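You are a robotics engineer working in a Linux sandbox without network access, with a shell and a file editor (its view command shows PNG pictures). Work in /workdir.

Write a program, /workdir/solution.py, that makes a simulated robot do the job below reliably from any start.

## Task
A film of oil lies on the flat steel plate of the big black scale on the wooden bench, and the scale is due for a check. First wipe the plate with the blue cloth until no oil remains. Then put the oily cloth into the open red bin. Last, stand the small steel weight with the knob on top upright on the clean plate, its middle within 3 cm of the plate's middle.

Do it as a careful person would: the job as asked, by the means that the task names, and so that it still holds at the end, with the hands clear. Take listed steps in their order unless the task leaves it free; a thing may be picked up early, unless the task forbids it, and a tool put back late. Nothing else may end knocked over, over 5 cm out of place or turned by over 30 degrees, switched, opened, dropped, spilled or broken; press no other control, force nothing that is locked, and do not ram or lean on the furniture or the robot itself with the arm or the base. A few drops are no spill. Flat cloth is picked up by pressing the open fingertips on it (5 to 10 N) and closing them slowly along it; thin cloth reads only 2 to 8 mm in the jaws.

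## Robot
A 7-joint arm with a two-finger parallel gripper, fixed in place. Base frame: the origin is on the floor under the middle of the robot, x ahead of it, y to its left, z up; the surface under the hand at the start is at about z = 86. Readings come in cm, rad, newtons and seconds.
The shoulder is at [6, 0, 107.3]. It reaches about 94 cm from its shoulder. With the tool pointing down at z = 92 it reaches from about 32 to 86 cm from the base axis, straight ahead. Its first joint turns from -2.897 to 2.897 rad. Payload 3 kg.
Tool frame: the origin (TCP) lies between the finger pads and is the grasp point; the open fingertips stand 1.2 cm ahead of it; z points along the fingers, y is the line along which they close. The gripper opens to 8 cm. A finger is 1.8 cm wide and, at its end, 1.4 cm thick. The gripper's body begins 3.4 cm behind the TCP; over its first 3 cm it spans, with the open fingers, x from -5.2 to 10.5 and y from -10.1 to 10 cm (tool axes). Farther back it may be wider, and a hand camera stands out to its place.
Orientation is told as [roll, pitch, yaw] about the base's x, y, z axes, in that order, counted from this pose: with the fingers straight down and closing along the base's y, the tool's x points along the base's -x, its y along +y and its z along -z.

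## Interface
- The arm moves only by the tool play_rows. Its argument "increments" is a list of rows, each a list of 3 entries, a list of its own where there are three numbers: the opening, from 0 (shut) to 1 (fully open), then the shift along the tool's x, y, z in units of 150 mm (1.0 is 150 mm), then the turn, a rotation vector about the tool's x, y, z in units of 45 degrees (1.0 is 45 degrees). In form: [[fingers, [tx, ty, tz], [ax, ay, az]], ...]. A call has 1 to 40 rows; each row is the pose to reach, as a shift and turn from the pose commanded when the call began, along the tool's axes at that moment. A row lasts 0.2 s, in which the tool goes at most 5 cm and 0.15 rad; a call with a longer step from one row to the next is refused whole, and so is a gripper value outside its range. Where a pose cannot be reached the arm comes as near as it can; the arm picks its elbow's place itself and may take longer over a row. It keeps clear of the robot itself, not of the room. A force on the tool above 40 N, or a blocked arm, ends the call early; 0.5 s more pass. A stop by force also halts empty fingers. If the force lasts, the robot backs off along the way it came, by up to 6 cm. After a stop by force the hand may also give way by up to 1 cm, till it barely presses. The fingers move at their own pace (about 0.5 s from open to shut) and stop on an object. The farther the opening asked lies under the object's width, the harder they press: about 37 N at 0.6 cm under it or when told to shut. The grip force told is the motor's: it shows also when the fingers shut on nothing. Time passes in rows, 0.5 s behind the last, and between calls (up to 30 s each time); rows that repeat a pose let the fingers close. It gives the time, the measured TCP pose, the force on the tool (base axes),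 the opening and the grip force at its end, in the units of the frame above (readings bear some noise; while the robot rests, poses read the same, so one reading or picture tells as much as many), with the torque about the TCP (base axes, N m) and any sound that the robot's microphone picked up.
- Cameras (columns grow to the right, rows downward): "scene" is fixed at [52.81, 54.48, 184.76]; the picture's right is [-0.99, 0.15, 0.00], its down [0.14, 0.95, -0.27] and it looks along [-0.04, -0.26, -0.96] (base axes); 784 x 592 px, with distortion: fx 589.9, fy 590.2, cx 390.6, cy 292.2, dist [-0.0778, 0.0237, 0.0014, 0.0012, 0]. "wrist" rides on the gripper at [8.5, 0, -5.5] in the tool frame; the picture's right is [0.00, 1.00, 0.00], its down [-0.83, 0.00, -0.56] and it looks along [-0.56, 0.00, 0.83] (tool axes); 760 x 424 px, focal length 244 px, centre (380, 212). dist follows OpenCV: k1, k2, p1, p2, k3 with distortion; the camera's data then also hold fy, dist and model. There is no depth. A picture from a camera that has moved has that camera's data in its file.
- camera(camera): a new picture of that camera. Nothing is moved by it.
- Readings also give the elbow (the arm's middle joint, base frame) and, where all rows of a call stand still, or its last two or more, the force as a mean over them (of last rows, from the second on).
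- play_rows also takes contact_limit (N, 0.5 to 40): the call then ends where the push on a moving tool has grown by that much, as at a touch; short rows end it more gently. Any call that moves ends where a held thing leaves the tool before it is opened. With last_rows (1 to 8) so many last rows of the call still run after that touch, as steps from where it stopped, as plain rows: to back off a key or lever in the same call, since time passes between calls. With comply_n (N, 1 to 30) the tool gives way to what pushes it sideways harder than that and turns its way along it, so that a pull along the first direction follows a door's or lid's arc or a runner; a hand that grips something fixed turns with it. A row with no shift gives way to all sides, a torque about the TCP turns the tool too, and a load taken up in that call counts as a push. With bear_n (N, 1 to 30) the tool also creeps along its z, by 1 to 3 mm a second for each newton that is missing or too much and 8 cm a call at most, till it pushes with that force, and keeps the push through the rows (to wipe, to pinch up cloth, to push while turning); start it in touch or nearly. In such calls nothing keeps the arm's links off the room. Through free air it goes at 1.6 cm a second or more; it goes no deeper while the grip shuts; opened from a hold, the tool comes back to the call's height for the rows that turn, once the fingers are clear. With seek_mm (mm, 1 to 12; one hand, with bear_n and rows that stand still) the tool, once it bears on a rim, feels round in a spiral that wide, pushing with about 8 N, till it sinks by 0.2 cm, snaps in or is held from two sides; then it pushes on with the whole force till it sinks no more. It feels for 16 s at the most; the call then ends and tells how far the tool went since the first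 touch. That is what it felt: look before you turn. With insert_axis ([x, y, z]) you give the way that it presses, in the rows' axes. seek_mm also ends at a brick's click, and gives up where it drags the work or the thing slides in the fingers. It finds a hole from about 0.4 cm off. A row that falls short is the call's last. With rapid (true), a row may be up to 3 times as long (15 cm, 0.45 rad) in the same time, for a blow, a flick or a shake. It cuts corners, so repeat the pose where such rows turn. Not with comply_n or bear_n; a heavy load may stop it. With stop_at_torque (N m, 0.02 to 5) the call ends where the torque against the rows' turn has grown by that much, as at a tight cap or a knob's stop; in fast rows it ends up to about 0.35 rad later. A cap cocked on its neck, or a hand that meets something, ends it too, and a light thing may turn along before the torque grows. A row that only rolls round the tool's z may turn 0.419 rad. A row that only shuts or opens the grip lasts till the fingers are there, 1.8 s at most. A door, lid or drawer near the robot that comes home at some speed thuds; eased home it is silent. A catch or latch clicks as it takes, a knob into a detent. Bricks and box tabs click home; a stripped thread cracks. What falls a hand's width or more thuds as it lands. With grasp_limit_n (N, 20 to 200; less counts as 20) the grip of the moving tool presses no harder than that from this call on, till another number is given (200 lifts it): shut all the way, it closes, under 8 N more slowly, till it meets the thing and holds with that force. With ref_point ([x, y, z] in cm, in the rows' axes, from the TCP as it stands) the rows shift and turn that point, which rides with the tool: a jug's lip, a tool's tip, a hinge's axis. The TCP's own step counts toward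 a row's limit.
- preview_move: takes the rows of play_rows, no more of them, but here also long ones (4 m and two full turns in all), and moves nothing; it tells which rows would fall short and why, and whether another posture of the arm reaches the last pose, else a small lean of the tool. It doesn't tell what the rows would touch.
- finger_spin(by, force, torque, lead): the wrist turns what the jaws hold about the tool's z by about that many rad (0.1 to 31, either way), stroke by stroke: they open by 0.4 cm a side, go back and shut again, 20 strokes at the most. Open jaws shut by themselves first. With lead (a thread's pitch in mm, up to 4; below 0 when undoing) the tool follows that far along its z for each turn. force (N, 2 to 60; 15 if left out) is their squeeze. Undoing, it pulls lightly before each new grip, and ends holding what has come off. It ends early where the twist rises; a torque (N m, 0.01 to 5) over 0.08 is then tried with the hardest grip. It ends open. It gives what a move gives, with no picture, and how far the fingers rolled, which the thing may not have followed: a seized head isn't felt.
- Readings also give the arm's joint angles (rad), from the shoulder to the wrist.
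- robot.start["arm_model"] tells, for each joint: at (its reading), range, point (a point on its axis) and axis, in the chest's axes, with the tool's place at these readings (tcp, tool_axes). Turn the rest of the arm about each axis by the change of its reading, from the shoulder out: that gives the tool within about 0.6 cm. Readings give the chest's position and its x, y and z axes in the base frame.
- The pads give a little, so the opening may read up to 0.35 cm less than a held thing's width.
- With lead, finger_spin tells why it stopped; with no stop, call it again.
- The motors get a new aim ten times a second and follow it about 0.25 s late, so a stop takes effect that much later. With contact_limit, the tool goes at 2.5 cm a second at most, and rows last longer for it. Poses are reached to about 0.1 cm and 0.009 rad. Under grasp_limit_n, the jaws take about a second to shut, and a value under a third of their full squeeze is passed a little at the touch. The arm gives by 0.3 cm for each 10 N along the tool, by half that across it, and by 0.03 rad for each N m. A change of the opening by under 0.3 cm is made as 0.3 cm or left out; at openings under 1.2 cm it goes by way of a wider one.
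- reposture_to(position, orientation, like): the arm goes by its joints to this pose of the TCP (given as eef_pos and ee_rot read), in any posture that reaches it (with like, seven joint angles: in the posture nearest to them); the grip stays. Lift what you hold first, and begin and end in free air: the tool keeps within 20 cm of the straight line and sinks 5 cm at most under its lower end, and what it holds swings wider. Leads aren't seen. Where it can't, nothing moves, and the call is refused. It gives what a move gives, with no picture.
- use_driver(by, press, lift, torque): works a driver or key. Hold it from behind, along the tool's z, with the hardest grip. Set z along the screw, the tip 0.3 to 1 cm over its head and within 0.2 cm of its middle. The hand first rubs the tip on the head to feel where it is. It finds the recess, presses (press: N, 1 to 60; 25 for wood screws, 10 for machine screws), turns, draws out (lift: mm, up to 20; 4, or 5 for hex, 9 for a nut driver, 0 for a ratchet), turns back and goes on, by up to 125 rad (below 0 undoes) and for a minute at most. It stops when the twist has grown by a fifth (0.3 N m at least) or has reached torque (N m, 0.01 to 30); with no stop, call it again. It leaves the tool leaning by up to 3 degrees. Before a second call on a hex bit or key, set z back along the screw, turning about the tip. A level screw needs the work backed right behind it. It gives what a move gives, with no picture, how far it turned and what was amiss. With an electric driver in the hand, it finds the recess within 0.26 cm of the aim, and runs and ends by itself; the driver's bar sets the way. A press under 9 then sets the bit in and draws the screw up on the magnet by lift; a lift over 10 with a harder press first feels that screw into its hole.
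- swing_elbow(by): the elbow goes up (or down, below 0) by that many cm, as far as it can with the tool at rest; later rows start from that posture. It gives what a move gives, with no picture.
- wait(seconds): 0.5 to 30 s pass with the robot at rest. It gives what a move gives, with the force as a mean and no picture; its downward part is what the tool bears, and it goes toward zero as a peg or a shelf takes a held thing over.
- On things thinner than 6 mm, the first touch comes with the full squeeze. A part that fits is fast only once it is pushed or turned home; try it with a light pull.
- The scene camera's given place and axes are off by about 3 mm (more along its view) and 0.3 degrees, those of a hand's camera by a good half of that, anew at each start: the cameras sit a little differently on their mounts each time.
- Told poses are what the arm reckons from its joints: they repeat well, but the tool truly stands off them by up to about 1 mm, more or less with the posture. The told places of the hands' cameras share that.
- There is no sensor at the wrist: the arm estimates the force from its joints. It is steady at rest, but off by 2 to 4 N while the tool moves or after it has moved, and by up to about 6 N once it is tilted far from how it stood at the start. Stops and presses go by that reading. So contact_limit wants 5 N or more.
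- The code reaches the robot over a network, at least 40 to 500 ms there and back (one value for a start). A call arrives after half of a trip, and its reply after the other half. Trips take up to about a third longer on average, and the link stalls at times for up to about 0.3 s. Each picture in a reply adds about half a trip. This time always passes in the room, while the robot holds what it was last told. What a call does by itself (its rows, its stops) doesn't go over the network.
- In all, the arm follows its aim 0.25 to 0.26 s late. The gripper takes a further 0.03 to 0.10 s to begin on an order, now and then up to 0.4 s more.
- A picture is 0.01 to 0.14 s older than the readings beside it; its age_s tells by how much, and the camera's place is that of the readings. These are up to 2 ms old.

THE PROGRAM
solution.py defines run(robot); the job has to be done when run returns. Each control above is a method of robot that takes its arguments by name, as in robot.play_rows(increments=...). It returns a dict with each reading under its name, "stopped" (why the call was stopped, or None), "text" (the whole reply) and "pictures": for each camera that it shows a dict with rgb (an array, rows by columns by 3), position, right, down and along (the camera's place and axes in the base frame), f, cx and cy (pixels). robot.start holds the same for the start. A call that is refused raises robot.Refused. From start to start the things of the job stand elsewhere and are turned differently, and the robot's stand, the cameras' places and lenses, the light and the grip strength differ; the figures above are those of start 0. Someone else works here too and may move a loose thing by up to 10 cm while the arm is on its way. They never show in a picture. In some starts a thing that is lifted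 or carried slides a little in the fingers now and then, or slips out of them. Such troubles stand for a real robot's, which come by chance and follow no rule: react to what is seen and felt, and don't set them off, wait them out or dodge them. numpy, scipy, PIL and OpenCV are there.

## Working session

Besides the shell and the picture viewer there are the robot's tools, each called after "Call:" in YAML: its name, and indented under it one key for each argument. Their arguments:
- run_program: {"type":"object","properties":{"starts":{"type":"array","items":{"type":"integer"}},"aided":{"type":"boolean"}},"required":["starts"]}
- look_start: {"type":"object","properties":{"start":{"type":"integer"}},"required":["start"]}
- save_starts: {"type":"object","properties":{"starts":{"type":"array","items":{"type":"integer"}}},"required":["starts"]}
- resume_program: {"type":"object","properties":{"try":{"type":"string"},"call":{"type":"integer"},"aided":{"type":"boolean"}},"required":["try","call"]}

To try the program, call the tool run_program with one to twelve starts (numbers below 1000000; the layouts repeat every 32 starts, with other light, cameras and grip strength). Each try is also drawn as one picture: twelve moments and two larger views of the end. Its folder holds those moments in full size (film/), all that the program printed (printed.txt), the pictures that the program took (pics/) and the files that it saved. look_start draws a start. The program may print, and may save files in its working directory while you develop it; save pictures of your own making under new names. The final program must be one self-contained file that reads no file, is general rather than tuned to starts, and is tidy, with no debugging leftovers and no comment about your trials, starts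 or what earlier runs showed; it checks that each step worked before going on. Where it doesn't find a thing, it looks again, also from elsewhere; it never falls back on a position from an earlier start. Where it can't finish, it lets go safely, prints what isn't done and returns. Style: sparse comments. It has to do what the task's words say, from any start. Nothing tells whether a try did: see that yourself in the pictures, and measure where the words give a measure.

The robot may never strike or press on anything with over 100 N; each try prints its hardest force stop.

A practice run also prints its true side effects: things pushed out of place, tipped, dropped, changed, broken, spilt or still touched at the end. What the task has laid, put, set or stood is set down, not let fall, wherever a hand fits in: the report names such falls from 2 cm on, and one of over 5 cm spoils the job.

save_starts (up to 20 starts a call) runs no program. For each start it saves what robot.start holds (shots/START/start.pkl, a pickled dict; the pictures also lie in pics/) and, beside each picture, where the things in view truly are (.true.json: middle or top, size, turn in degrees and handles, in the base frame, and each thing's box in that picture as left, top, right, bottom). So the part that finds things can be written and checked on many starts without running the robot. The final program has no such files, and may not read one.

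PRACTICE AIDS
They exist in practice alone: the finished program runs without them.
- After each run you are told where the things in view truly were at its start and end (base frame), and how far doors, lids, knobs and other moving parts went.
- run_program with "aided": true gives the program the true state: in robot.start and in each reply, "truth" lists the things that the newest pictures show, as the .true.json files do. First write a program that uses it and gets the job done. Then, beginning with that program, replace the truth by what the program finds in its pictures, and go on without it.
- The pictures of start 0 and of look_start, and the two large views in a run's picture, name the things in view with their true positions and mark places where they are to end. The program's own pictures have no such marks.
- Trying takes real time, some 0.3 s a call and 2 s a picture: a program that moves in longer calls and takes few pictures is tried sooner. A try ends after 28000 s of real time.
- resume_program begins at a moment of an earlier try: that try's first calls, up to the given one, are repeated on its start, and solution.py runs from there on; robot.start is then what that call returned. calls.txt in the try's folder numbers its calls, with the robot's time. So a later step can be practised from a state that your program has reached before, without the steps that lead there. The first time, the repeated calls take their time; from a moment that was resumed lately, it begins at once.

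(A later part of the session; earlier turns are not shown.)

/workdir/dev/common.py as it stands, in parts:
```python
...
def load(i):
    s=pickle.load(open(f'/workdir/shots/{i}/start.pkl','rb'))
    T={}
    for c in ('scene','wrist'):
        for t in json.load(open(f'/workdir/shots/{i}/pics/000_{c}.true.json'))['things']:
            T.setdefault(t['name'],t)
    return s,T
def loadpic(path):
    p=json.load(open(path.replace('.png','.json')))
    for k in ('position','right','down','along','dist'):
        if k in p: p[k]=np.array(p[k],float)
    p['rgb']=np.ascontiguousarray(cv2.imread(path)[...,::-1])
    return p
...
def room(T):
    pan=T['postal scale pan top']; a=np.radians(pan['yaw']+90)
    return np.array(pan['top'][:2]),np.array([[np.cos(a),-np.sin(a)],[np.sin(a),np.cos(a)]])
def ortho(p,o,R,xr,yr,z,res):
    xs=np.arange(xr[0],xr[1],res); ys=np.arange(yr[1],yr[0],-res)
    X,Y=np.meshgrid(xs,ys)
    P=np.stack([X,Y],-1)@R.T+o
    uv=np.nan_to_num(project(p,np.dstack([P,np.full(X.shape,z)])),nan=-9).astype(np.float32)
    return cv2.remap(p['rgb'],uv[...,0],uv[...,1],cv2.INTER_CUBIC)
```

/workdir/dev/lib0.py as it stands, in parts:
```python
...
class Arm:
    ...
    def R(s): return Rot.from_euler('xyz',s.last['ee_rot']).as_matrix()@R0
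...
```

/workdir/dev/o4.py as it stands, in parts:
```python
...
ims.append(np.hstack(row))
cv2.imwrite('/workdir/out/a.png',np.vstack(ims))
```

```bash
mkdir -p /workdir/src; cd /workdir/src; cat > 10_head.py <<'E'
"""Wipe the oil off the scale, put the cloth into the bin, stand the weight on the plate.

Lengths are in cm, angles in rad, and places in the base frame.
"""
from collections import namedtuple
from itertools import product

import cv2
import numpy as np
from scipy import ndimage, optimize
from scipy.spatial.transform import Rotation

BENCH = 86.0
PLATE_Z = BENCH + 5.2
PLATE_HALF = 11.0
PANEL_DEPTH = 8.5
BIN_HALF = np.array([8.0, 6.0])
BIN_Z = BENCH + 5.5
CLOTH_AREA = 395.0
HANDLE_DEPTH = 1.6
CLUTTER_Z = BENCH + 4.0
# The weight's outline as (height over its foot, radius).
PROFILE = np.array([(0, 1.38), (3.2, 1.38), (3.7, 0.48), (4.2, 0.48), (4.55, 0.9), (5.3, 0.7)])
RADIUS = 1.38
UP = np.array([0.0, 0.0, 1.0])

Rect = namedtuple("Rect", "xy yaw")
Cloth = namedtuple("Cloth", "xy area patch")
Wall = namedtuple("Wall", "xy normal")
Weight = namedtuple("Weight", "foot axis score")


class Failed(Exception):
    """A step could not be done."""


def heading(angle):
    return np.array([np.cos(angle), np.sin(angle)])


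def bearing(vector):
    return float(np.arctan2(vector[1], vector[0]))


def turned(angle):
    return np.array([heading(angle), heading(angle + np.pi / 2)]).T


def wrapped(angle, period=2 * np.pi):
    return (angle + period / 2) % period - period / 2


def at_height(xy, z):
    xy = np.asarray(xy, float)[..., :2]
    return np.concatenate([xy, np.full(xy.shape[:-1] + (1,), float(z))], -1)


def grid(centre, half, step, yaw=0.0):
    """Square grid of places; the first index runs along the turned x axis."""
    ticks = np.arange(-round(half / step), round(half / step) + 1) * step
    return np.stack(np.meshgrid(ticks, ticks, indexing="ij"), -1) @ turned(yaw).T + centre[:2]


def box_corners(x, y, z):
    return np.array(list(product(x, y, z)), float)


def disc(radius):
    return cv2.getStructuringElement(cv2.MORPH_ELLIPSE, (2 * radius + 1,) * 2)


def morph(mask, operation, radius):
    return cv2.morphologyEx(mask.astype(np.uint8), operation, disc(radius)) > 0


def blur(image, sigma):
    return cv2.GaussianBlur(np.asarray(image, np.float32), (0, 0), sigma)


def ramp(value, low, high):
    return np.clip((value - low) / (high - low), 0, 1)

E
cat > 20_see.py <<'E'

# ---------------------------------------------------------------- seeing

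class Shot:
    """A picture as log colour ratios, with its camera and the parts that the hand hides."""

    def __init__(self, picture, hand=None):
        self.camera = picture
        self.position = np.asarray(picture["position"], float)
        self.axes = np.array([picture[k] for k in ("right", "down", "along")], float)
        red, green, blue = np.moveaxis(np.log(blur(picture["rgb"], 0.7) + 4), -1, 0)
        self.warm = red - blue
        self.green = green - (red + blue) / 2
        self.light = (red + green + blue) / 3
        self.valid = np.ones(red.shape, bool)
        if hand is not None:
            self._hide_hand(*hand)
        woody = self.valid & (abs(self.warm - 0.62) < 0.33) & (abs(self.green - 0.09) < 0.08)
        self.wood_warm = float(np.median(self.warm[woody])) if woody.sum() > 500 else 0.6
        self.wood = (self.valid & (abs(self.warm - self.wood_warm - 0.1) < 0.38)
                     & (abs(self.green - 0.08) < 0.13))
        self.red = self.valid & (self.warm > 0.85) & (self.green < -0.35)
        self.blue = self.valid & (self.warm < self.wood_warm - 1.17) & (abs(self.green - 0.05) < 0.12)

    def _hide_hand(self, position, rotation, gap):
        hidden = np.zeros(self.valid.shape, np.uint8)
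        for side in (-1, 1):
            tip = box_corners((-1, 1), side * (gap / 2 + np.array([0, 1.5])), (1.3, -0.8))
            root = box_corners((-1.3, 1.3), side * (gap / 2 + np.array([0, 2.9])), (-2.3, -3.6))
            self.fill(hidden, np.vstack([tip, root]) @ rotation.T + position)
        self.fill(hidden, box_corners((-2, 2), (-11, 11), (-3.4, -7)) @ rotation.T + position)
        self.valid = ~morph(hidden, cv2.MORPH_DILATE, 5)

    def pixels(self, points):
        camera = self.camera
        local = (np.asarray(points, float) - self.position) @ self.axes.T
        depth = np.maximum(local[..., 2], 1e-3)
        x, y = np.clip(local[..., 0] / depth, -9, 9), np.clip(local[..., 1] / depth, -9, 9)
        if camera.get("dist") is not None:
            k1, k2, p1, p2, k3 = camera["dist"]
            r = np.minimum(x * x + y * y, 1.5)
            gain = 1 + k1 * r + k2 * r ** 2 + k3 * r ** 3
            x, y = (x * gain + 2 * p1 * x * y + p2 * (r + 2 * x * x),
                    y * gain + 2 * p2 * x * y + p1 * (r + 2 * y * y))
        return np.stack([camera["f"] * x + camera["cx"],
                         camera.get("fy", camera["f"]) * y + camera["cy"]], -1).astype(np.float32)

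    def sample(self, points, *images):
        """The images' values at these places; zero outside the picture."""
        where = self.pixels(points)
        shape, count = where.shape[:-1], where.size // 2
        where = np.resize(where, (-(-count // 1024), 1024, 2))
        values = [cv2.remap(np.asarray(image, np.float32), where, None, cv2.INTER_LINEAR)
                  .ravel()[:count].reshape(shape) for image in images]
        return values[0] if len(values) == 1 else values

    def fill(self, canvas, points):
        hull = cv2.convexHull(np.round(self.pixels(points) * 16).astype(np.int32))
        cv2.fillConvexPoly(canvas, hull, 1, shift=4)
        return canvas


def plate_scores(shot, centre, half, step, yaw):
    """For each place, how much it looks like the middle of a plain grey square turned by yaw."""
    places = grid(centre, half + PLATE_HALF + 2, step, yaw)
    warm, green, light, valid = shot.sample(
        at_height(places, PLATE_Z), shot.warm, shot.green, shot.light, shot.valid)
    valid = morph(valid > 0.99, cv2.MORPH_ERODE, 1)
    edges = [ramp(np.hypot(np.gradient(warm, axis=k), np.gradient(light, axis=k)), 0.02, 0.1) * valid
             for k in (0, 1)]
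    steel = (1 - ramp(abs(warm - shot.wood_warm + 0.53), 0.25, 0.4)) * (abs(green) < 0.07)
    plain = np.where(valid, steel * (1 - np.maximum(*edges)), 0.6)
    reach = round(PLATE_HALF / step)
    inside = ndimage.uniform_filter(plain, 2 * reach - 3, mode="constant")
    sides = []
    for k in (0, 1):
        line = ndimage.uniform_filter1d(edges[k], 2 * reach - 3, 1 - k, mode="constant")
        sides += [np.roll(line, reach, k), np.roll(line, -reach, k)]
    score = inside ** 2 * np.mean(np.sqrt(np.maximum(sides, 0)), 0) ** 2
    keep = (slice(reach + 2, -reach - 2),) * 2
    return score[keep], places[keep]


def find_plate(shot, near, within):
    """The plate's middle, with the yaw pointing away from the scale's panel."""
    def best(centre, half, step, yaws):
        found = []
        for yaw in yaws:
            score, places = plate_scores(shot, centre, half, step, yaw)
            found.append((score.max(), yaw, places.reshape(-1, 2)[score.argmax()]))
        return max(found, key=lambda entry: entry[0])

    _, yaw, xy = best(near, within, 0.5, np.radians(np.arange(0, 90, 3)))
    score, yaw, xy = best(xy, 1.5, 0.25, yaw + np.radians(np.arange(-3, 4)))
    if score < 0.42:
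        return None
    band = box_corners(-PLATE_HALF - np.arange(2, 7), np.arange(-10, 11), [0])[:, :2]
    yaws = yaw + np.arange(4) * np.pi / 2
    wood = [shot.sample(at_height(band @ turned(a).T + xy, BENCH + 3), shot.wood).mean() for a in yaws]
    return Rect(xy, wrapped(yaws[np.argmin(wood)]))


def patches(mask, least):
    labels, count = ndimage.label(mask)
    sizes = np.bincount(labels.ravel(), minlength=count + 1)
    return [labels == k for k in range(1, count + 1) if sizes[k] >= least]


def find_bin(shot, near, within):
    """Fit the bin's outline to the red parts of the picture; what is hidden or blue is left out."""
    step = 0.5
    places = grid(near, within + 12, step)
    red = shot.sample(at_height(places, BIN_Z - 2), shot.red) > 0.5
    vote = np.where(shot.red, 1.0, np.where(shot.valid & ~shot.blue, -1.0, 0.0)).astype(np.float32)
    corners = box_corners(BIN_HALF[0] * np.array([-1, 1]), BIN_HALF[1] * np.array([-1, 1]), (BENCH, BIN_Z))

    def outline(pose):
        points = corners.copy()
        points[:, :2] = corners[:, :2] @ turned(pose[2] / 8).T + pose[:2]
        return shot.fill(np.zeros(vote.shape, np.uint8), points)

    def misfit(pose):
        return -cv2.sumElems(cv2.copyTo(vote, outline(pose)))[0]

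    found = []
    for patch in patches(morph(red, cv2.MORPH_OPEN, 1), 50 / step ** 2):
        starts = [np.r_[places[patch].mean(0), 8 * yaw] for yaw in np.arange(8) * np.pi / 8]
        for start in sorted(starts, key=misfit)[:3]:
            pose = optimize.minimize(misfit, start, method="Nelder-Mead", options=dict(
                initial_simplex=np.vstack([start, start + 1.5 * np.eye(3)]), xatol=0.05, fatol=2)).x
            inside = outline(pose) > 0
            around = morph(inside, cv2.MORPH_DILATE, 6) & ~inside
            hits, misses = (vote[inside] > 0).sum(), (vote[inside] < 0).sum()
            whole = cv2.contourArea(cv2.convexHull(shot.pixels(corners + np.r_[pose[:2], 0])))
            if hits > 5 * misses and hits > 0.35 * whole and shot.red[around].mean() < 0.2:
                found.append(((hits - misses) / whole, Rect(pose[:2], pose[2] / 8)))
    return max(found, key=lambda entry: entry[0])[1] if found else None


def find_cloth(shot, near, within, z=BENCH):
    """The blue patch of about the cloth's size that lies among the things on the bench."""
    step = 0.4
    places = grid(near, within + 16, step)
    blue, valid, wood, green, warm = shot.sample(
        at_height(places, z), shot.blue, shot.valid, shot.wood, shot.green, shot.warm)
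    found = []
    for patch in patches(morph(blue > 0.5, cv2.MORPH_OPEN, 2), 45 / step ** 2):
        area = patch.sum() * step ** 2
        ring = morph(patch, cv2.MORPH_DILATE, 6) & ~morph(patch, cv2.MORPH_DILATE, 2)
        seen = ring & (valid > 0.99)
        if area > 1.3 * CLOTH_AREA or seen.sum() < 0.5 * ring.sum() or np.median(green[patch]) < -0.035:
            continue
        plain = ((wood > 0.5) | (warm > -0.2))[seen].mean()
        if plain > 0.7:
            found.append((plain * area * (0.3 + wood[seen].mean()), area, patch))
    if not found:
        return None
    _, area, patch = max(found, key=lambda entry: entry[0])
    # Aim near the middle, but well inside the patch.
    depth = ndimage.distance_transform_edt(patch)
    deep = places[depth >= 0.75 * depth.max()]
    xy = deep[np.linalg.norm(deep - places[patch].mean(0), axis=1).argmin()]
    return Cloth(xy, area, places[patch])


def find_wall(shot, near, within):
    """The line along which the tall drawer cabinet stands on the bench."""
    step = 0.25
    places = grid(near, within, step)
    away = places - shot.position[:2]
    away /= np.linalg.norm(away, axis=-1, keepdims=True) + 1e-6
    frame = shot.valid & (shot.warm < shot.wood_warm - 0.95) & (abs(shot.green + 0.06) < 0.085)
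    foot = shot.sample(at_height(places, BENCH), frame) > 0.5
    for back in (1.0, 2.5):
        foot &= shot.sample(at_height(places - back * away, BENCH), shot.wood) > 0.5
    points = places[foot]
    best = (0, None, None)
    for angle in np.radians(np.arange(0, 180, 0.5)) if len(points) else ():
        across = points @ heading(angle)
        cells = np.floor((across - across.min()) / 0.5).astype(int)
        middle = across.min() + 0.5 * (np.convolve(np.bincount(cells), [1, 1]).argmax())
        on_line = abs(across - middle) < 0.6
        length = len(np.unique(np.round(points[on_line] @ heading(angle + np.pi / 2))))
        if length + 1e-3 * on_line.sum() > best[0]:
            best = (length + 1e-3 * on_line.sum(), angle, on_line)
    if best[0] < 22:
        return None
    line = points[best[2]]
    xy = line.mean(0)
    normal = np.linalg.svd(line - xy, full_matrices=False)[2][1]
    normal *= -np.sign(normal @ xy)
    return Wall(xy + 0.4 * normal, normal)

E
cat > ../dev/build.sh <<'E'
#!/bin/bash
cd /workdir; cat src/[0-9]*.py > dev/sol.py
E
chmod +x ../dev/build.sh; ../dev/build.sh; cd ../dev; cat > t1.py <<'E'
from common import *
import sol,time,sys
from sol import *
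from scipy.spatial.transform import Rotation as Rot
ids=sorted(int(p.split('/')[-1]) for p in glob.glob('/workdir/shots/*'))
cam=sys.argv[1]
for i in ids:
    s,T=load(i); o,R=room(T)
    hand=(np.array(s['eef_pos']),Rot.from_euler('xyz',s['ee_rot']).as_matrix()@np.diag([-1,1,-1.]),s['finger_gap'])
    t=time.time(); sh=Shot(s['pictures'][cam],hand if cam=='wrist' else None)
    c=np.array([6,0.]); W=90
    p=find_plate(sh,c,W); t1=time.time(); b=find_bin(sh,c,W);t2=time.time(); cl=find_cloth(sh,c,W); w=find_wall(sh,o,65); t3=time.time()
    f=lambda v:np.round(v,1).tolist()
    print(i,'plate',p and (f((p.xy-o)@R),round(np.degrees(wrapped(p.yaw-bearing(R[:,0]))))),
      'bin',b and (f(b.xy-T['reject bin']['centre'][:2]),round(np.degrees(wrapped(b.yaw-np.radians(T['reject bin']['yaw']),np.pi)))),
      'cloth',cl and (f(cl.xy-T['microfiber cloth']['centre'][:2]),int(cl.area)),
      'wall',w and (f(((w.xy-o)@R)[0]),round(np.degrees(bearing(-w.normal@R)))),f([t1-t,t2-t1,t3-t2]))
E
python3 t1.py scene
```

```text
0 plate None bin ([0.0, -0.2], -1) cloth ([0.2, -0.2], 370) wall (36.3, 0) [0.6, 0.0, 0.1]
1 plate None bin ([0.3, 0.2], 0) cloth ([0.4, -0.2], 372) wall (36.2, 0) [0.5, 0.0, 0.1]
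2 plate None bin ([-0.4, 0.3], 2) cloth ([0.2, 0.2], 374) wall (36.4, 0) [0.5, 0.0, 0.1]
3 plate None bin ([-0.6, 0.2], 0) cloth ([0.0, -0.4], 364) wall None [0.4, 0.0, 0.1]
4 plate None bin ([0.5, 0.5], 0) cloth ([0.6, 0.6], 368) wall (36.4, 0) [0.5, 0.0, 0.1]
5 plate None bin ([0.3, -0.6], 0) cloth ([0.4, -0.4], 375) wall (36.6, 0) [0.5, 0.1, 0.1]
6 plate None bin ([-0.3, -0.2], 0) cloth ([-0.2, 0.0], 374) wall (36.0, 0) [0.5, 0.0, 0.1]
7 plate None bin ([0.3, 0.0], 1) cloth ([-1.4, 1.4], 377) wall (36.5, 0) [0.5, 0.0, 0.1]
8 plate None bin ([-0.9, -0.0], 1) cloth ([-0.4, -0.2], 371) wall (35.6, 1) [0.5, 0.0, 0.1]
9 plate None bin ([-0.2, -0.5], -1) cloth ([0.2, -0.6], 369) wall None [0.5, 0.0, 0.1]
10 plate None bin ([0.3, 0.3], -1) cloth ([0.2, 0.2], 372) wall None [0.5, 0.0, 0.1]
11 plate None bin ([-0.4, 0.2], 1) cloth ([0.0, 0.0], 374) wall (36.0, 0) [0.5, 0.0, 0.1]
12 plate None bin ([-0.7, 0.4], 0) cloth ([-0.2, 0.2], 370) wall (35.7, 1) [0.5, 0.0, 0.1]
13 plate None bin ([-0.8, -0.0], 0) cloth ([-0.2, -0.2], 367) wall (35.4, 0) [0.5, 0.0, 0.1]
14 plate None bin ([-0.3, 0.6], 0) cloth ([0.2, 0.4], 370) wall None [0.5, 0.0, 0.1]
15 plate None bin ([-0.1, 1.0], 3) cloth ([0.4, 0.8], 374) wall (36.4, 0) [0.5, 0.1, 0.1]
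16 plate None bin ([-0.9, 0.8], -2) cloth ([-0.4, 0.6], 373) wall (35.4, 0) [0.5, 0.0, 0.1]
17 plate None bin ([-0.6, 0.2], 1) cloth ([-0.4, 0.2], 374) wall None [0.5, 0.0, 0.1]
18 plate None bin ([0.1, 0.2], -2) cloth ([0.0, 0.0], 368) wall (36.0, 0) [0.4, 0.0, 0.1]
19 plate None bin ([-0.1, -0.5], 0) cloth ([0.0, -0.8], 370) wall (36.2, 0) [0.5, 0.0, 0.1]
20 plate None bin ([0.2, 0.6], 0) cloth ([0.4, 0.4], 364) wall None [0.4, 0.0, 0.1]
21 plate None bin ([0.6, 0.0], 0) cloth ([0.4, -0.2], 370) wall (36.6, 0) [0.4, 0.0, 0.1]
22 plate None bin ([0.3, -0.1], 0) cloth ([0.4, 0.0], 372) wall (36.2, 0) [0.4, 0.0, 0.1]
23 plate None bin ([0.3, 0.3], 0) cloth ([0.6, 0.2], 369) wall (36.5, 0) [0.5, 0.0, 0.1]
24 plate None bin ([0.4, -0.3], 1) cloth ([0.2, -0.4], 371) wall (36.5, 0) [0.5, 0.0, 0.1]
25 plate None bin ([0.3, 0.4], 0) cloth ([-1.0, -0.6], 315) wall (35.9, 0) [0.5, 0.0, 0.1]
26 plate None bin ([0.6, 0.9], 0) cloth ([0.7, 0.9], 373) wall (35.7, 0) [0.5, 0.0, 0.1]
27 plate None bin ([-0.3, 0.3], -1) cloth ([0.0, 0.0], 370) wall (36.3, 0) [0.5, 0.0, 0.1]
28 plate None bin ([0.0, 0.6], 1) cloth ([0.0, 0.2], 370) wall None [0.5, 0.0, 0.1]
29 plate None bin ([-0.8, -0.1], 0) cloth ([-0.8, -0.2], 374) wall (35.1, 0) [0.5, 0.1, 0.1]
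30 plate None bin ([0.2, 0.1], 0) cloth ([0.8, 0.0], 379) wall (36.9, 0) [0.5, 0.0, 0.1]
31 plate None bin ([-0.2, -0.2], 1) cloth ([0.2, -0.4], 368) wall (36.1, 0) [0.5, 0.0, 0.1]
32 plate None bin ([-0.1, 0.2], -1) cloth ([0.2, 0.2], 377) wall (36.2, 0) [0.5, 0.1, 0.1]
33 plate None bin ([-0.8, 0.4], -2) cloth ([-0.4, 0.2], 376) wall (35.8, 0) [0.5, 0.0, 0.1]
34 plate None bin ([-0.3, -0.1], -1) cloth ([-0.2, -0.2], 367) wall (35.6, 0) [0.5, 0.1, 0.1]
35 plate None bin None cloth ([-0.4, 0.4], 377) wall (36.0, 0) [0.5, 0.1, 0.1]
36 plate ([-91.5, 62.0], 0) bin ([-0.9, 0.1], -1) cloth ([-0.2, -0.2], 374) wall None [0.5, 0.0, 0.1]
37 plate None bin ([-0.2, 0.4], 0) cloth ([0.0, 0.4], 380) wall (36.0, 0) [0.5, 0.0, 0.1]
38 plate None bin ([-0.1, -0.2], 1) cloth ([-0.2, -0.4], 371) wall (35.8, 0) [0.5, 0.0, 0.1]
39 plate None bin ([0.2, -0.7], -1) cloth ([0.2, -0.6], 372) wall (36.3, 0) [0.5, 0.0, 0.1]
40 plate None bin ([-0.8, -0.0], 1) cloth ([-0.4, -0.2], 376) wall (35.6, 0) [0.5, 0.1, 0.1]
41 plate None bin ([-0.9, 0.5], -1) cloth ([-1.0, 0.6], 373) wall None [0.5, 0.0, 0.1]
42 plate None bin ([0.3, 0.5], -1) cloth ([0.2, 0.2], 367) wall (36.2, 0) [0.5, 0.0, 0.1]
43 plate None bin ([-0.6, 0.1], 1) cloth ([0.0, 0.0], 371) wall None [0.5, 0.1, 0.1]
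44 plate None bin ([-0.0, 0.1], 0) cloth ([0.2, -0.2], 373) wall (36.1, 0) [0.5, 0.0, 0.1]
45 plate None bin ([-0.1, -0.2], 0) cloth ([0.2, -0.2], 365) wall (36.1, 0) [0.5, 0.1, 0.1]
46 plate None bin ([0.0, 0.4], 2) cloth ([0.2, 0.4], 374) wall (36.2, 0) [0.5, 0.0, 0.1]
47 plate None bin ([-0.9, 1.3], 0) cloth ([-0.4, 0.8], 371) wall (35.4, 0) [0.5, 0.0, 0.1]
48 plate None bin ([-0.0, -0.7], 1) cloth ([0.4, -0.6], 375) wall None [0.5, 0.0, 0.1]
49 plate None bin ([-0.0, 0.2], 1) cloth ([0.4, -0.2], 372) wall (36.5, 0) [0.5, 0.0, 0.1]
50 plate None bin ([-0.3, 0.1], 0) cloth ([0.8, -2.4], 371) wall (35.8, 0) [0.5, 0.0, 0.1]
51 plate None bin ([-0.7, -0.0], -1) cloth ([-0.4, 0.0], 371) wall (35.8, 0) [0.5, 0.0, 0.1]
52 plate None bin ([0.1, -0.4], 0) cloth ([0.4, 0.0], 373) wall None [0.5, 0.0, 0.1]
53 plate None bin ([-0.1, 0.5], 1) cloth ([0.0, 0.6], 376) wall (35.9, 0) [0.5, 0.1, 0.1]
54 plate None bin ([-0.5, 0.5], -1) cloth ([-0.4, 0.4], 370) wall (35.5, 0) [0.5, 0.0, 0.1]
55 plate None bin ([-1.0, 0.7], -1) cloth ([-1.0, 0.6], 371) wall None [0.5, 0.0, 0.1]
56 plate None bin ([0.0, 0.6], -1) cloth ([-0.2, 0.0], 373) wall (35.9, 0) [0.5, 0.0, 0.1]
57 plate None bin ([0.8, -0.0], -1) cloth ([0.6, -0.2], 371) wall None [0.5, 0.0, 0.1]
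58 plate None bin ([0.4, -0.2], -1) cloth ([0.3, -0.3], 371) wall (36.3, 0) [0.5, 0.1, 0.1]
59 plate None bin ([-1.0, -0.4], 0) cloth ([-0.4, -0.4], 368) wall (35.5, 0) [0.5, 0.0, 0.1]
60 plate None bin ([0.1, -0.1], 2) cloth ([0.0, -0.2], 362) wall (35.9, 0) [0.5, 0.0, 0.1]
61 plate None bin ([0.1, 0.0], 0) cloth ([0.0, -0.2], 367) wall None [0.5, 0.0, 0.1]
62 plate None bin ([-0.5, 0.2], 1) cloth ([-0.4, 0.0], 372) wall (35.5, 0) [0.5, 0.0, 0.1]
63 plate None bin ([-0.4, 0.8], 1) cloth ([0.2, 0.4], 375) wall (36.4, 0) [0.5, 0.0, 0.1]
64 plate None bin ([0.3, 0.9], -1) cloth ([0.6, 1.0], 378) wall (36.9, 0) [0.5, 0.0, 0.1]
65 plate None bin ([0.3, -0.3], 0) cloth ([0.4, -0.6], 371) wall (36.5, 0) [0.5, 0.0, 0.1]
66 plate None bin ([0.0, 0.6], 0) cloth ([0.2, 0.6], 372) wall (36.2, 0) [0.5, 0.0, 0.1]
67 plate None bin ([-0.4, -0.1], -1) cloth ([0.0, -0.4], 372) wall (36.0, 0) [0.5, 0.0, 0.1]
73 plate None bin ([-0.3, -0.1], 0) cloth ([-0.2, -0.2], 374) wall (35.8, 0) [0.5, 0.0, 0.1]
78 plate None bin ([0.3, 0.2], 1) cloth ([0.2, 0.0], 370) wall None [0.5, 0.0, 0.1]
82 plate None bin ([-0.1, -0.2], 1) cloth ([0.0, 0.0], 373) wall (36.3, 0) [0.5, 0.0, 0.1]
83 plate None bin ([-0.0, -0.4], 3) cloth ([0.4, -0.4], 367) wall None [0.5, 0.0, 0.1]
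89 plate None bin ([0.1, 0.1], -1) cloth ([0.2, -0.2], 378) wall (36.2, 0) [0.5, 0.0, 0.1]
90 plate None bin ([0.0, 1.1], 0) cloth ([0.3, 0.9], 384) wall (36.0, 0) [0.5, 0.0, 0.1]
94 plate None bin ([0.1, -0.3], 0) cloth ([0.4, 0.0], 373) wall None [0.5, 0.0, 0.1]
105 plate None bin ([0.6, -0.3], 0) cloth ([0.6, -0.2], 376) wall (37.0, 0) [0.5, 0.0, 0.1]
110 plate None bin ([-0.0, 0.5], -1) cloth ([-0.2, 0.4], 371) wall (36.0, 0) [0.5, 0.0, 0.1]
121 plate None bin ([-0.7, 0.2], 0) cloth ([-0.6, 0.2], 364) wall None [0.4, 0.0, 0.1]
122 plate None bin ([-0.2, -0.1], 0) cloth ([-0.1, -0.3], 369) wall None [0.5, 0.0, 0.1]
126 plate None bin ([0.1, -0.5], -1) cloth ([0.4, -0.4], 375) wall None [0.5, 0.0, 0.1]
```

```bash
cd /workdir/dev; cat > t2.py <<'E'
from common import *
from sol import *
ims=[]
for i in (0,3,14,18):
    s,T=load(i); o,R=room(T); sh=Shot(s['pictures']['scene'])
    sc,pl=plate_scores(sh,o,60,.5,0); print(i,sc.max(),pl.reshape(-1,2)[sc.argmax()]-o,sh.wood_warm)
    ims.append(np.clip(sc*255,0,255))
E
python3 t2.py
```

```text
0 0.28118712 [ 1. -1.] 0.530458927154541
3 0.48159614 [0. 0.] 0.5795297622680664
14 0.4653374 [0. 0.] 0.6810240745544434
18 0.50890553 [0. 0.] 0.5766756534576416
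```

```bash
cd /workdir; python3 - <<'E'
s=open('src/20_see.py').read()
a=s.index('    valid = morph(valid > 0.99, cv2.MORPH_ERODE, 1)'); b=s.index('    keep = (slice(reach')
s=s[:a]+'''    valid = morph(valid > 0.99, cv2.MORPH_ERODE, 1)
    slopes = [np.hypot(np.gradient(warm, step, axis=k), np.gradient(light, step, axis=k)) * valid
              for k in (0, 1)]
    steel = (1 - ramp(abs(warm - shot.wood_warm + 0.53), 0.28, 0.42)) * (abs(green) < 0.08)
    plain = np.where(valid, steel * (1 - ramp(np.maximum(*slopes), 0.12, 0.3)), 0.6)
    reach = round(PLATE_HALF / step)
    span = 2 * round((PLATE_HALF - 1.2) / step) + 1
    inside = ndimage.uniform_filter(plain, span, mode="constant")
    sides = []
    for k in (0, 1):
        line = ndimage.uniform_filter1d(np.tanh(slopes[k] / 0.25), span, 1 - k, mode="constant")
        sides += [np.roll(line, reach, k), np.roll(line, -reach, k)]
    score = inside ** 3 * np.mean(np.sqrt(np.maximum(sides, 0)), 0) ** 2
'''+s[b:]
s=s.replace('''    if score < 0.42:
        return None
''','''    DBG.append(score)
    if score < 0.3:
        return None
''')
open('src/20_see.py','w').write(s)
E
echo "DBG=[]" > src/99_dbg.py; dev/build.sh; cd dev; cat > t1.py <<'E'
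from common import *
import sol,time,sys
from sol import *
from scipy.spatial.transform import Rotation as Rot
ids=sorted(int(p.split('/')[-1]) for p in glob.glob('/workdir/shots/*'))
for cam in sys.argv[1:]:
  S=[]
  for i in ids:
    s,T=load(i); o,R=room(T)
    hand=(np.array(s['eef_pos']),Rot.from_euler('xyz',s['ee_rot']).as_matrix()@np.diag([-1,1,-1.]),s['finger_gap'])
    sh=Shot(s['pictures'][cam],hand if cam=='wrist' else None)
    c=np.array([6,0.]); W=90
    if cam=='wrist': c=o+[5,-4]; W=14
    p=find_plate(sh,c,W)
    f=lambda v:np.round(v,1).tolist()
    e=p and np.linalg.norm(p.xy-o); a=p and abs(np.degrees(wrapped(p.yaw-bearing(R[:,0]))))
    S.append(DBG[-1])
    if p is None or e>1.1 or a>2: print(cam,i,p and (f((p.xy-o)@R),round(a)),round(DBG[-1],2))
  print(np.percentile(S,[0,5,25,50,100]))
E
python3 t1.py scene wrist
```

```text
scene 0 ([-0.7, -1.1], 3) 0.34
scene 2 ([0.3, -0.2], 8) 0.37
scene 3 ([0.9, -0.8], 1) 0.48
scene 4 ([0.4, 0.7], 3) 0.36
scene 5 ([0.5, -0.4], 7) 0.34
scene 6 ([-0.0, -0.1], 7) 0.31
scene 7 ([0.9, -0.8], 0) 0.42
scene 8 ([1.0, -0.6], 0) 0.4
scene 9 ([0.7, -1.6], 1) 0.51
scene 10 ([0.6, 0.3], 6) 0.44
scene 11 ([0.8, -0.9], 3) 0.37
scene 12 None 0.29
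scene 13 ([-0.9, -1.1], 1) 0.34
scene 14 ([-1.1, -0.3], 0) 0.45
scene 15 ([1.4, 1.2], 2) 0.33
scene 17 ([0.7, -0.9], 3) 0.38
scene 19 ([-0.8, -1.1], 1) 0.37
scene 20 ([0.1, 0.6], 6) 0.36
scene 21 ([0.9, -0.8], 0) 0.36
scene 22 ([0.2, 1.1], 6) 0.3
scene 23 ([-26.7, -25.2], 31) 0.42
scene 24 ([1.0, 0.4], 3) 0.33
scene 25 ([0.2, 0.2], 7) 0.32
scene 26 ([-1.1, 1.5], 1) 0.37
scene 27 ([1.1, -0.9], 0) 0.42
scene 28 ([-0.2, 0.1], 7) 0.34
scene 29 ([-0.9, -0.3], 7) 0.37
scene 30 ([1.4, -1.2], 1) 0.38
scene 31 ([-0.2, -1.1], 0) 0.33
scene 32 ([-0.1, 0.4], 7) 0.35
scene 33 ([0.9, -1.1], 1) 0.39
scene 34 ([-0.1, 0.0], 3) 0.37
scene 35 ([-36.2, 0.3], 45) 0.45
scene 36 ([-91.6, 62.0], 0) 0.57
scene 37 ([-0.1, 0.3], 7) 0.32
scene 38 ([-1.1, 1.0], 0) 0.32
scene 39 ([0.8, -1.4], 3) 0.37
scene 40 ([-1.0, -1.1], 0) 0.41
scene 41 ([0.3, 1.4], 1) 0.44
scene 42 ([0.1, 0.4], 6) 0.35
scene 44 ([-30.0, -1.5], 22) 0.38
scene 45 ([0.9, -1.2], 0) 0.39
scene 46 ([-0.5, -0.7], 3) 0.33
scene 47 ([-1.2, 0.1], 1) 0.36
scene 48 ([0.3, -0.9], 8) 0.49
scene 49 ([0.2, -0.1], 8) 0.33
scene 51 ([0.0, -0.4], 8) 0.35
scene 52 ([0.6, -0.2], 7) 0.4
scene 53 ([0.5, 1.4], 3) 0.38
scene 54 ([0.1, 1.8], 0) 0.38
scene 55 ([-7.5, -47.8], 108) 0.44
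scene 57 ([-0.4, 1.6], 0) 0.44
scene 58 ([-0.3, 2.0], 3) 0.35
scene 59 ([0.7, -1.3], 3) 0.4
scene 60 ([0.1, -0.3], 3) 0.36
scene 61 ([0.6, -1.1], 0) 0.45
scene 62 ([-1.2, 0.4], 1) 0.42
scene 63 ([-33.5, -22.4], 23) 0.36
scene 64 ([-2.0, -56.8], 108) 0.41
scene 65 ([1.1, -1.3], 0) 0.46
scene 66 ([0.1, 0.3], 6) 0.34
scene 67 ([-0.1, -0.1], 9) 0.31
scene 73 ([0.5, -1.4], 3) 0.33
scene 82 ([0.3, -0.2], 7) 0.32
scene 83 ([0.9, 0.8], 0) 0.33
scene 89 ([0.6, 0.9], 0) 0.41
scene 90 ([-38.6, -8.4], 46) 0.39
scene 94 ([-0.3, -1.1], 0) 0.52
scene 105 ([1.6, -1.0], 0) 0.42
scene 122 None 0.29
scene 126 ([1.2, -1.3], 2) 0.38
[0.28595096 0.31331809 0.34111776 0.36923309 0.5715251 ]
wrist 0 ([-0.2, 0.5], 3) 0.35
wrist 1 ([-0.4, -0.5], 3) 0.4
wrist 2 None 0.24
wrist 3 ([-0.5, -1.2], 0) 0.46
wrist 4 ([0.0, 1.2], 0) 0.35
wrist 5 None 0.28
wrist 6 None 0.19
wrist 7 ([-0.5, -0.5], 2) 0.47
wrist 8 None 0.26
wrist 9 None 0.26
wrist 11 None 0.24
wrist 12 ([-1.0, 0.2], 4) 0.35
wrist 13 None 0.27
wrist 15 ([-0.6, -1.5], 0) 0.39
wrist 16 ([-0.3, -1.2], 1) 0.38
wrist 18 ([1.0, -0.8], 0) 0.36
wrist 20 ([-0.5, -0.0], 3) 0.32
wrist 21 None 0.21
wrist 22 ([0.3, -0.2], 2) 0.4
wrist 23 ([0.2, 0.5], 4) 0.35
wrist 24 None 0.25
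wrist 25 None 0.11
wrist 26 ([-0.7, 1.3], 0) 0.42
wrist 28 None 0.2
wrist 29 ([0.1, 0.0], 7) 0.32
wrist 30 None 0.21
wrist 31 ([-0.2, 1.2], 0) 0.32
wrist 35 ([-0.2, 1.3], 1) 0.39
wrist 37 None 0.19
wrist 38 ([-0.8, -1.0], 0) 0.39
wrist 41 ([-0.2, 0.2], 8) 0.32
wrist 42 None 0.24
wrist 43 ([-0.3, -0.0], 2) 0.44
wrist 47 None 0.14
wrist 51 None 0.24
wrist 52 ([0.7, -1.0], 1) 0.38
wrist 53 ([0.5, 1.0], 1) 0.35
wrist 54 None 0.3
wrist 55 ([-0.2, -0.5], 5) 0.37
wrist 56 None 0.25
wrist 59 ([-0.7, 0.2], 2) 0.45
wrist 60 ([-0.5, 0.3], 5) 0.4
wrist 61 ([-0.5, 1.5], 1) 0.37
wrist 62 None 0.22
wrist 64 ([-0.5, 0.2], 2) 0.45
wrist 67 None 0.28
wrist 73 None 0.18
wrist 78 ([-0.2, 0.2], 3) 0.42
wrist 82 None 0.25
wrist 89 ([-0.5, -0.8], 90) 0.36
wrist 94 ([-0.3, -0.5], 2) 0.38
wrist 105 None 0.17
wrist 110 ([-0.5, 1.0], 0) 0.33
wrist 121 None 0.11
wrist 126 None 0.15
[0.1124882  0.17064147 0.26011831 0.36248514 0.64984769]
```

```bash
cd /workdir; sed -i 's/PLATE_HALF = 11.0/PLATE_HALF = 11.5/' src/10_head.py; dev/build.sh; cd dev; python3 t1.py scene wrist
```

```text
scene 35 ([-37.3, 1.3], 48) 0.49
scene 44 ([-29.3, -0.6], 25) 0.4
scene 55 ([-0.9, 0.8], 0) 0.75
[0.39586666 0.50220326 0.71671975 0.77464268 0.99567336]
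wrist 6 None 0.18
wrist 21 None 0.27
wrist 24 None 0.28
wrist 25 None 0.15
wrist 26 ([-0.6, 1.0], 88) 0.42
wrist 28 None 0.28
wrist 30 None 0.27
wrist 37 None 0.21
wrist 47 None 0.18
wrist 62 None 0.25
wrist 73 None 0.23
wrist 89 ([0.3, -0.2], 90) 0.78
wrist 105 None 0.27
wrist 121 None 0.17
wrist 126 None 0.23
[0.14769921 0.20715315 0.3890086  0.68032923 0.79710847]
```

```bash
cd /workdir/dev; cat > o5.py <<'E'
from common import *
def grid(im,xr,yr,res,st):
    for x in np.arange(np.ceil(xr[0]/st)*st,xr[1],st):
        u=int((x-xr[0])/res); cv2.line(im,(u,0),(u,3000),(0,255,0),1); cv2.putText(im,f'{x:g}',(u,12),0,.4,(0,0,255),1)
    for y in np.arange(np.ceil(yr[0]/st)*st,yr[1],st):
        v=int((yr[1]-y)/res); cv2.line(im,(0,v),(3000,v),(0,255,0),1); cv2.putText(im,f'{y:g}',(0,v),0,.4,(0,0,255),1)
    return im
rows=[]
for z in (117,123):
  ims=[]
  for i in (1,18,28,14,9):
    s,T=load(i); o,R=room(T); p=s['pictures']['scene']
    if z==117: print(i,(p['position'][:2]-o)@R)
    ims.append(grid(ortho(p,o,R,(-50,-12),(22,62),z,0.1)[...,::-1].copy(),(-50,-12),(22,62),.1,5))
  rows.append(np.hstack(ims))
cv2.imwrite('/workdir/out/a.png',np.vstack(rows))
E
python3 o5.py
```

```text
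1 [-5.33 25.19]
18 [-15.94   4.58]
28 [ 6.65 15.45]
14 [29.51 15.72]
9 [24.24  5.18]
```

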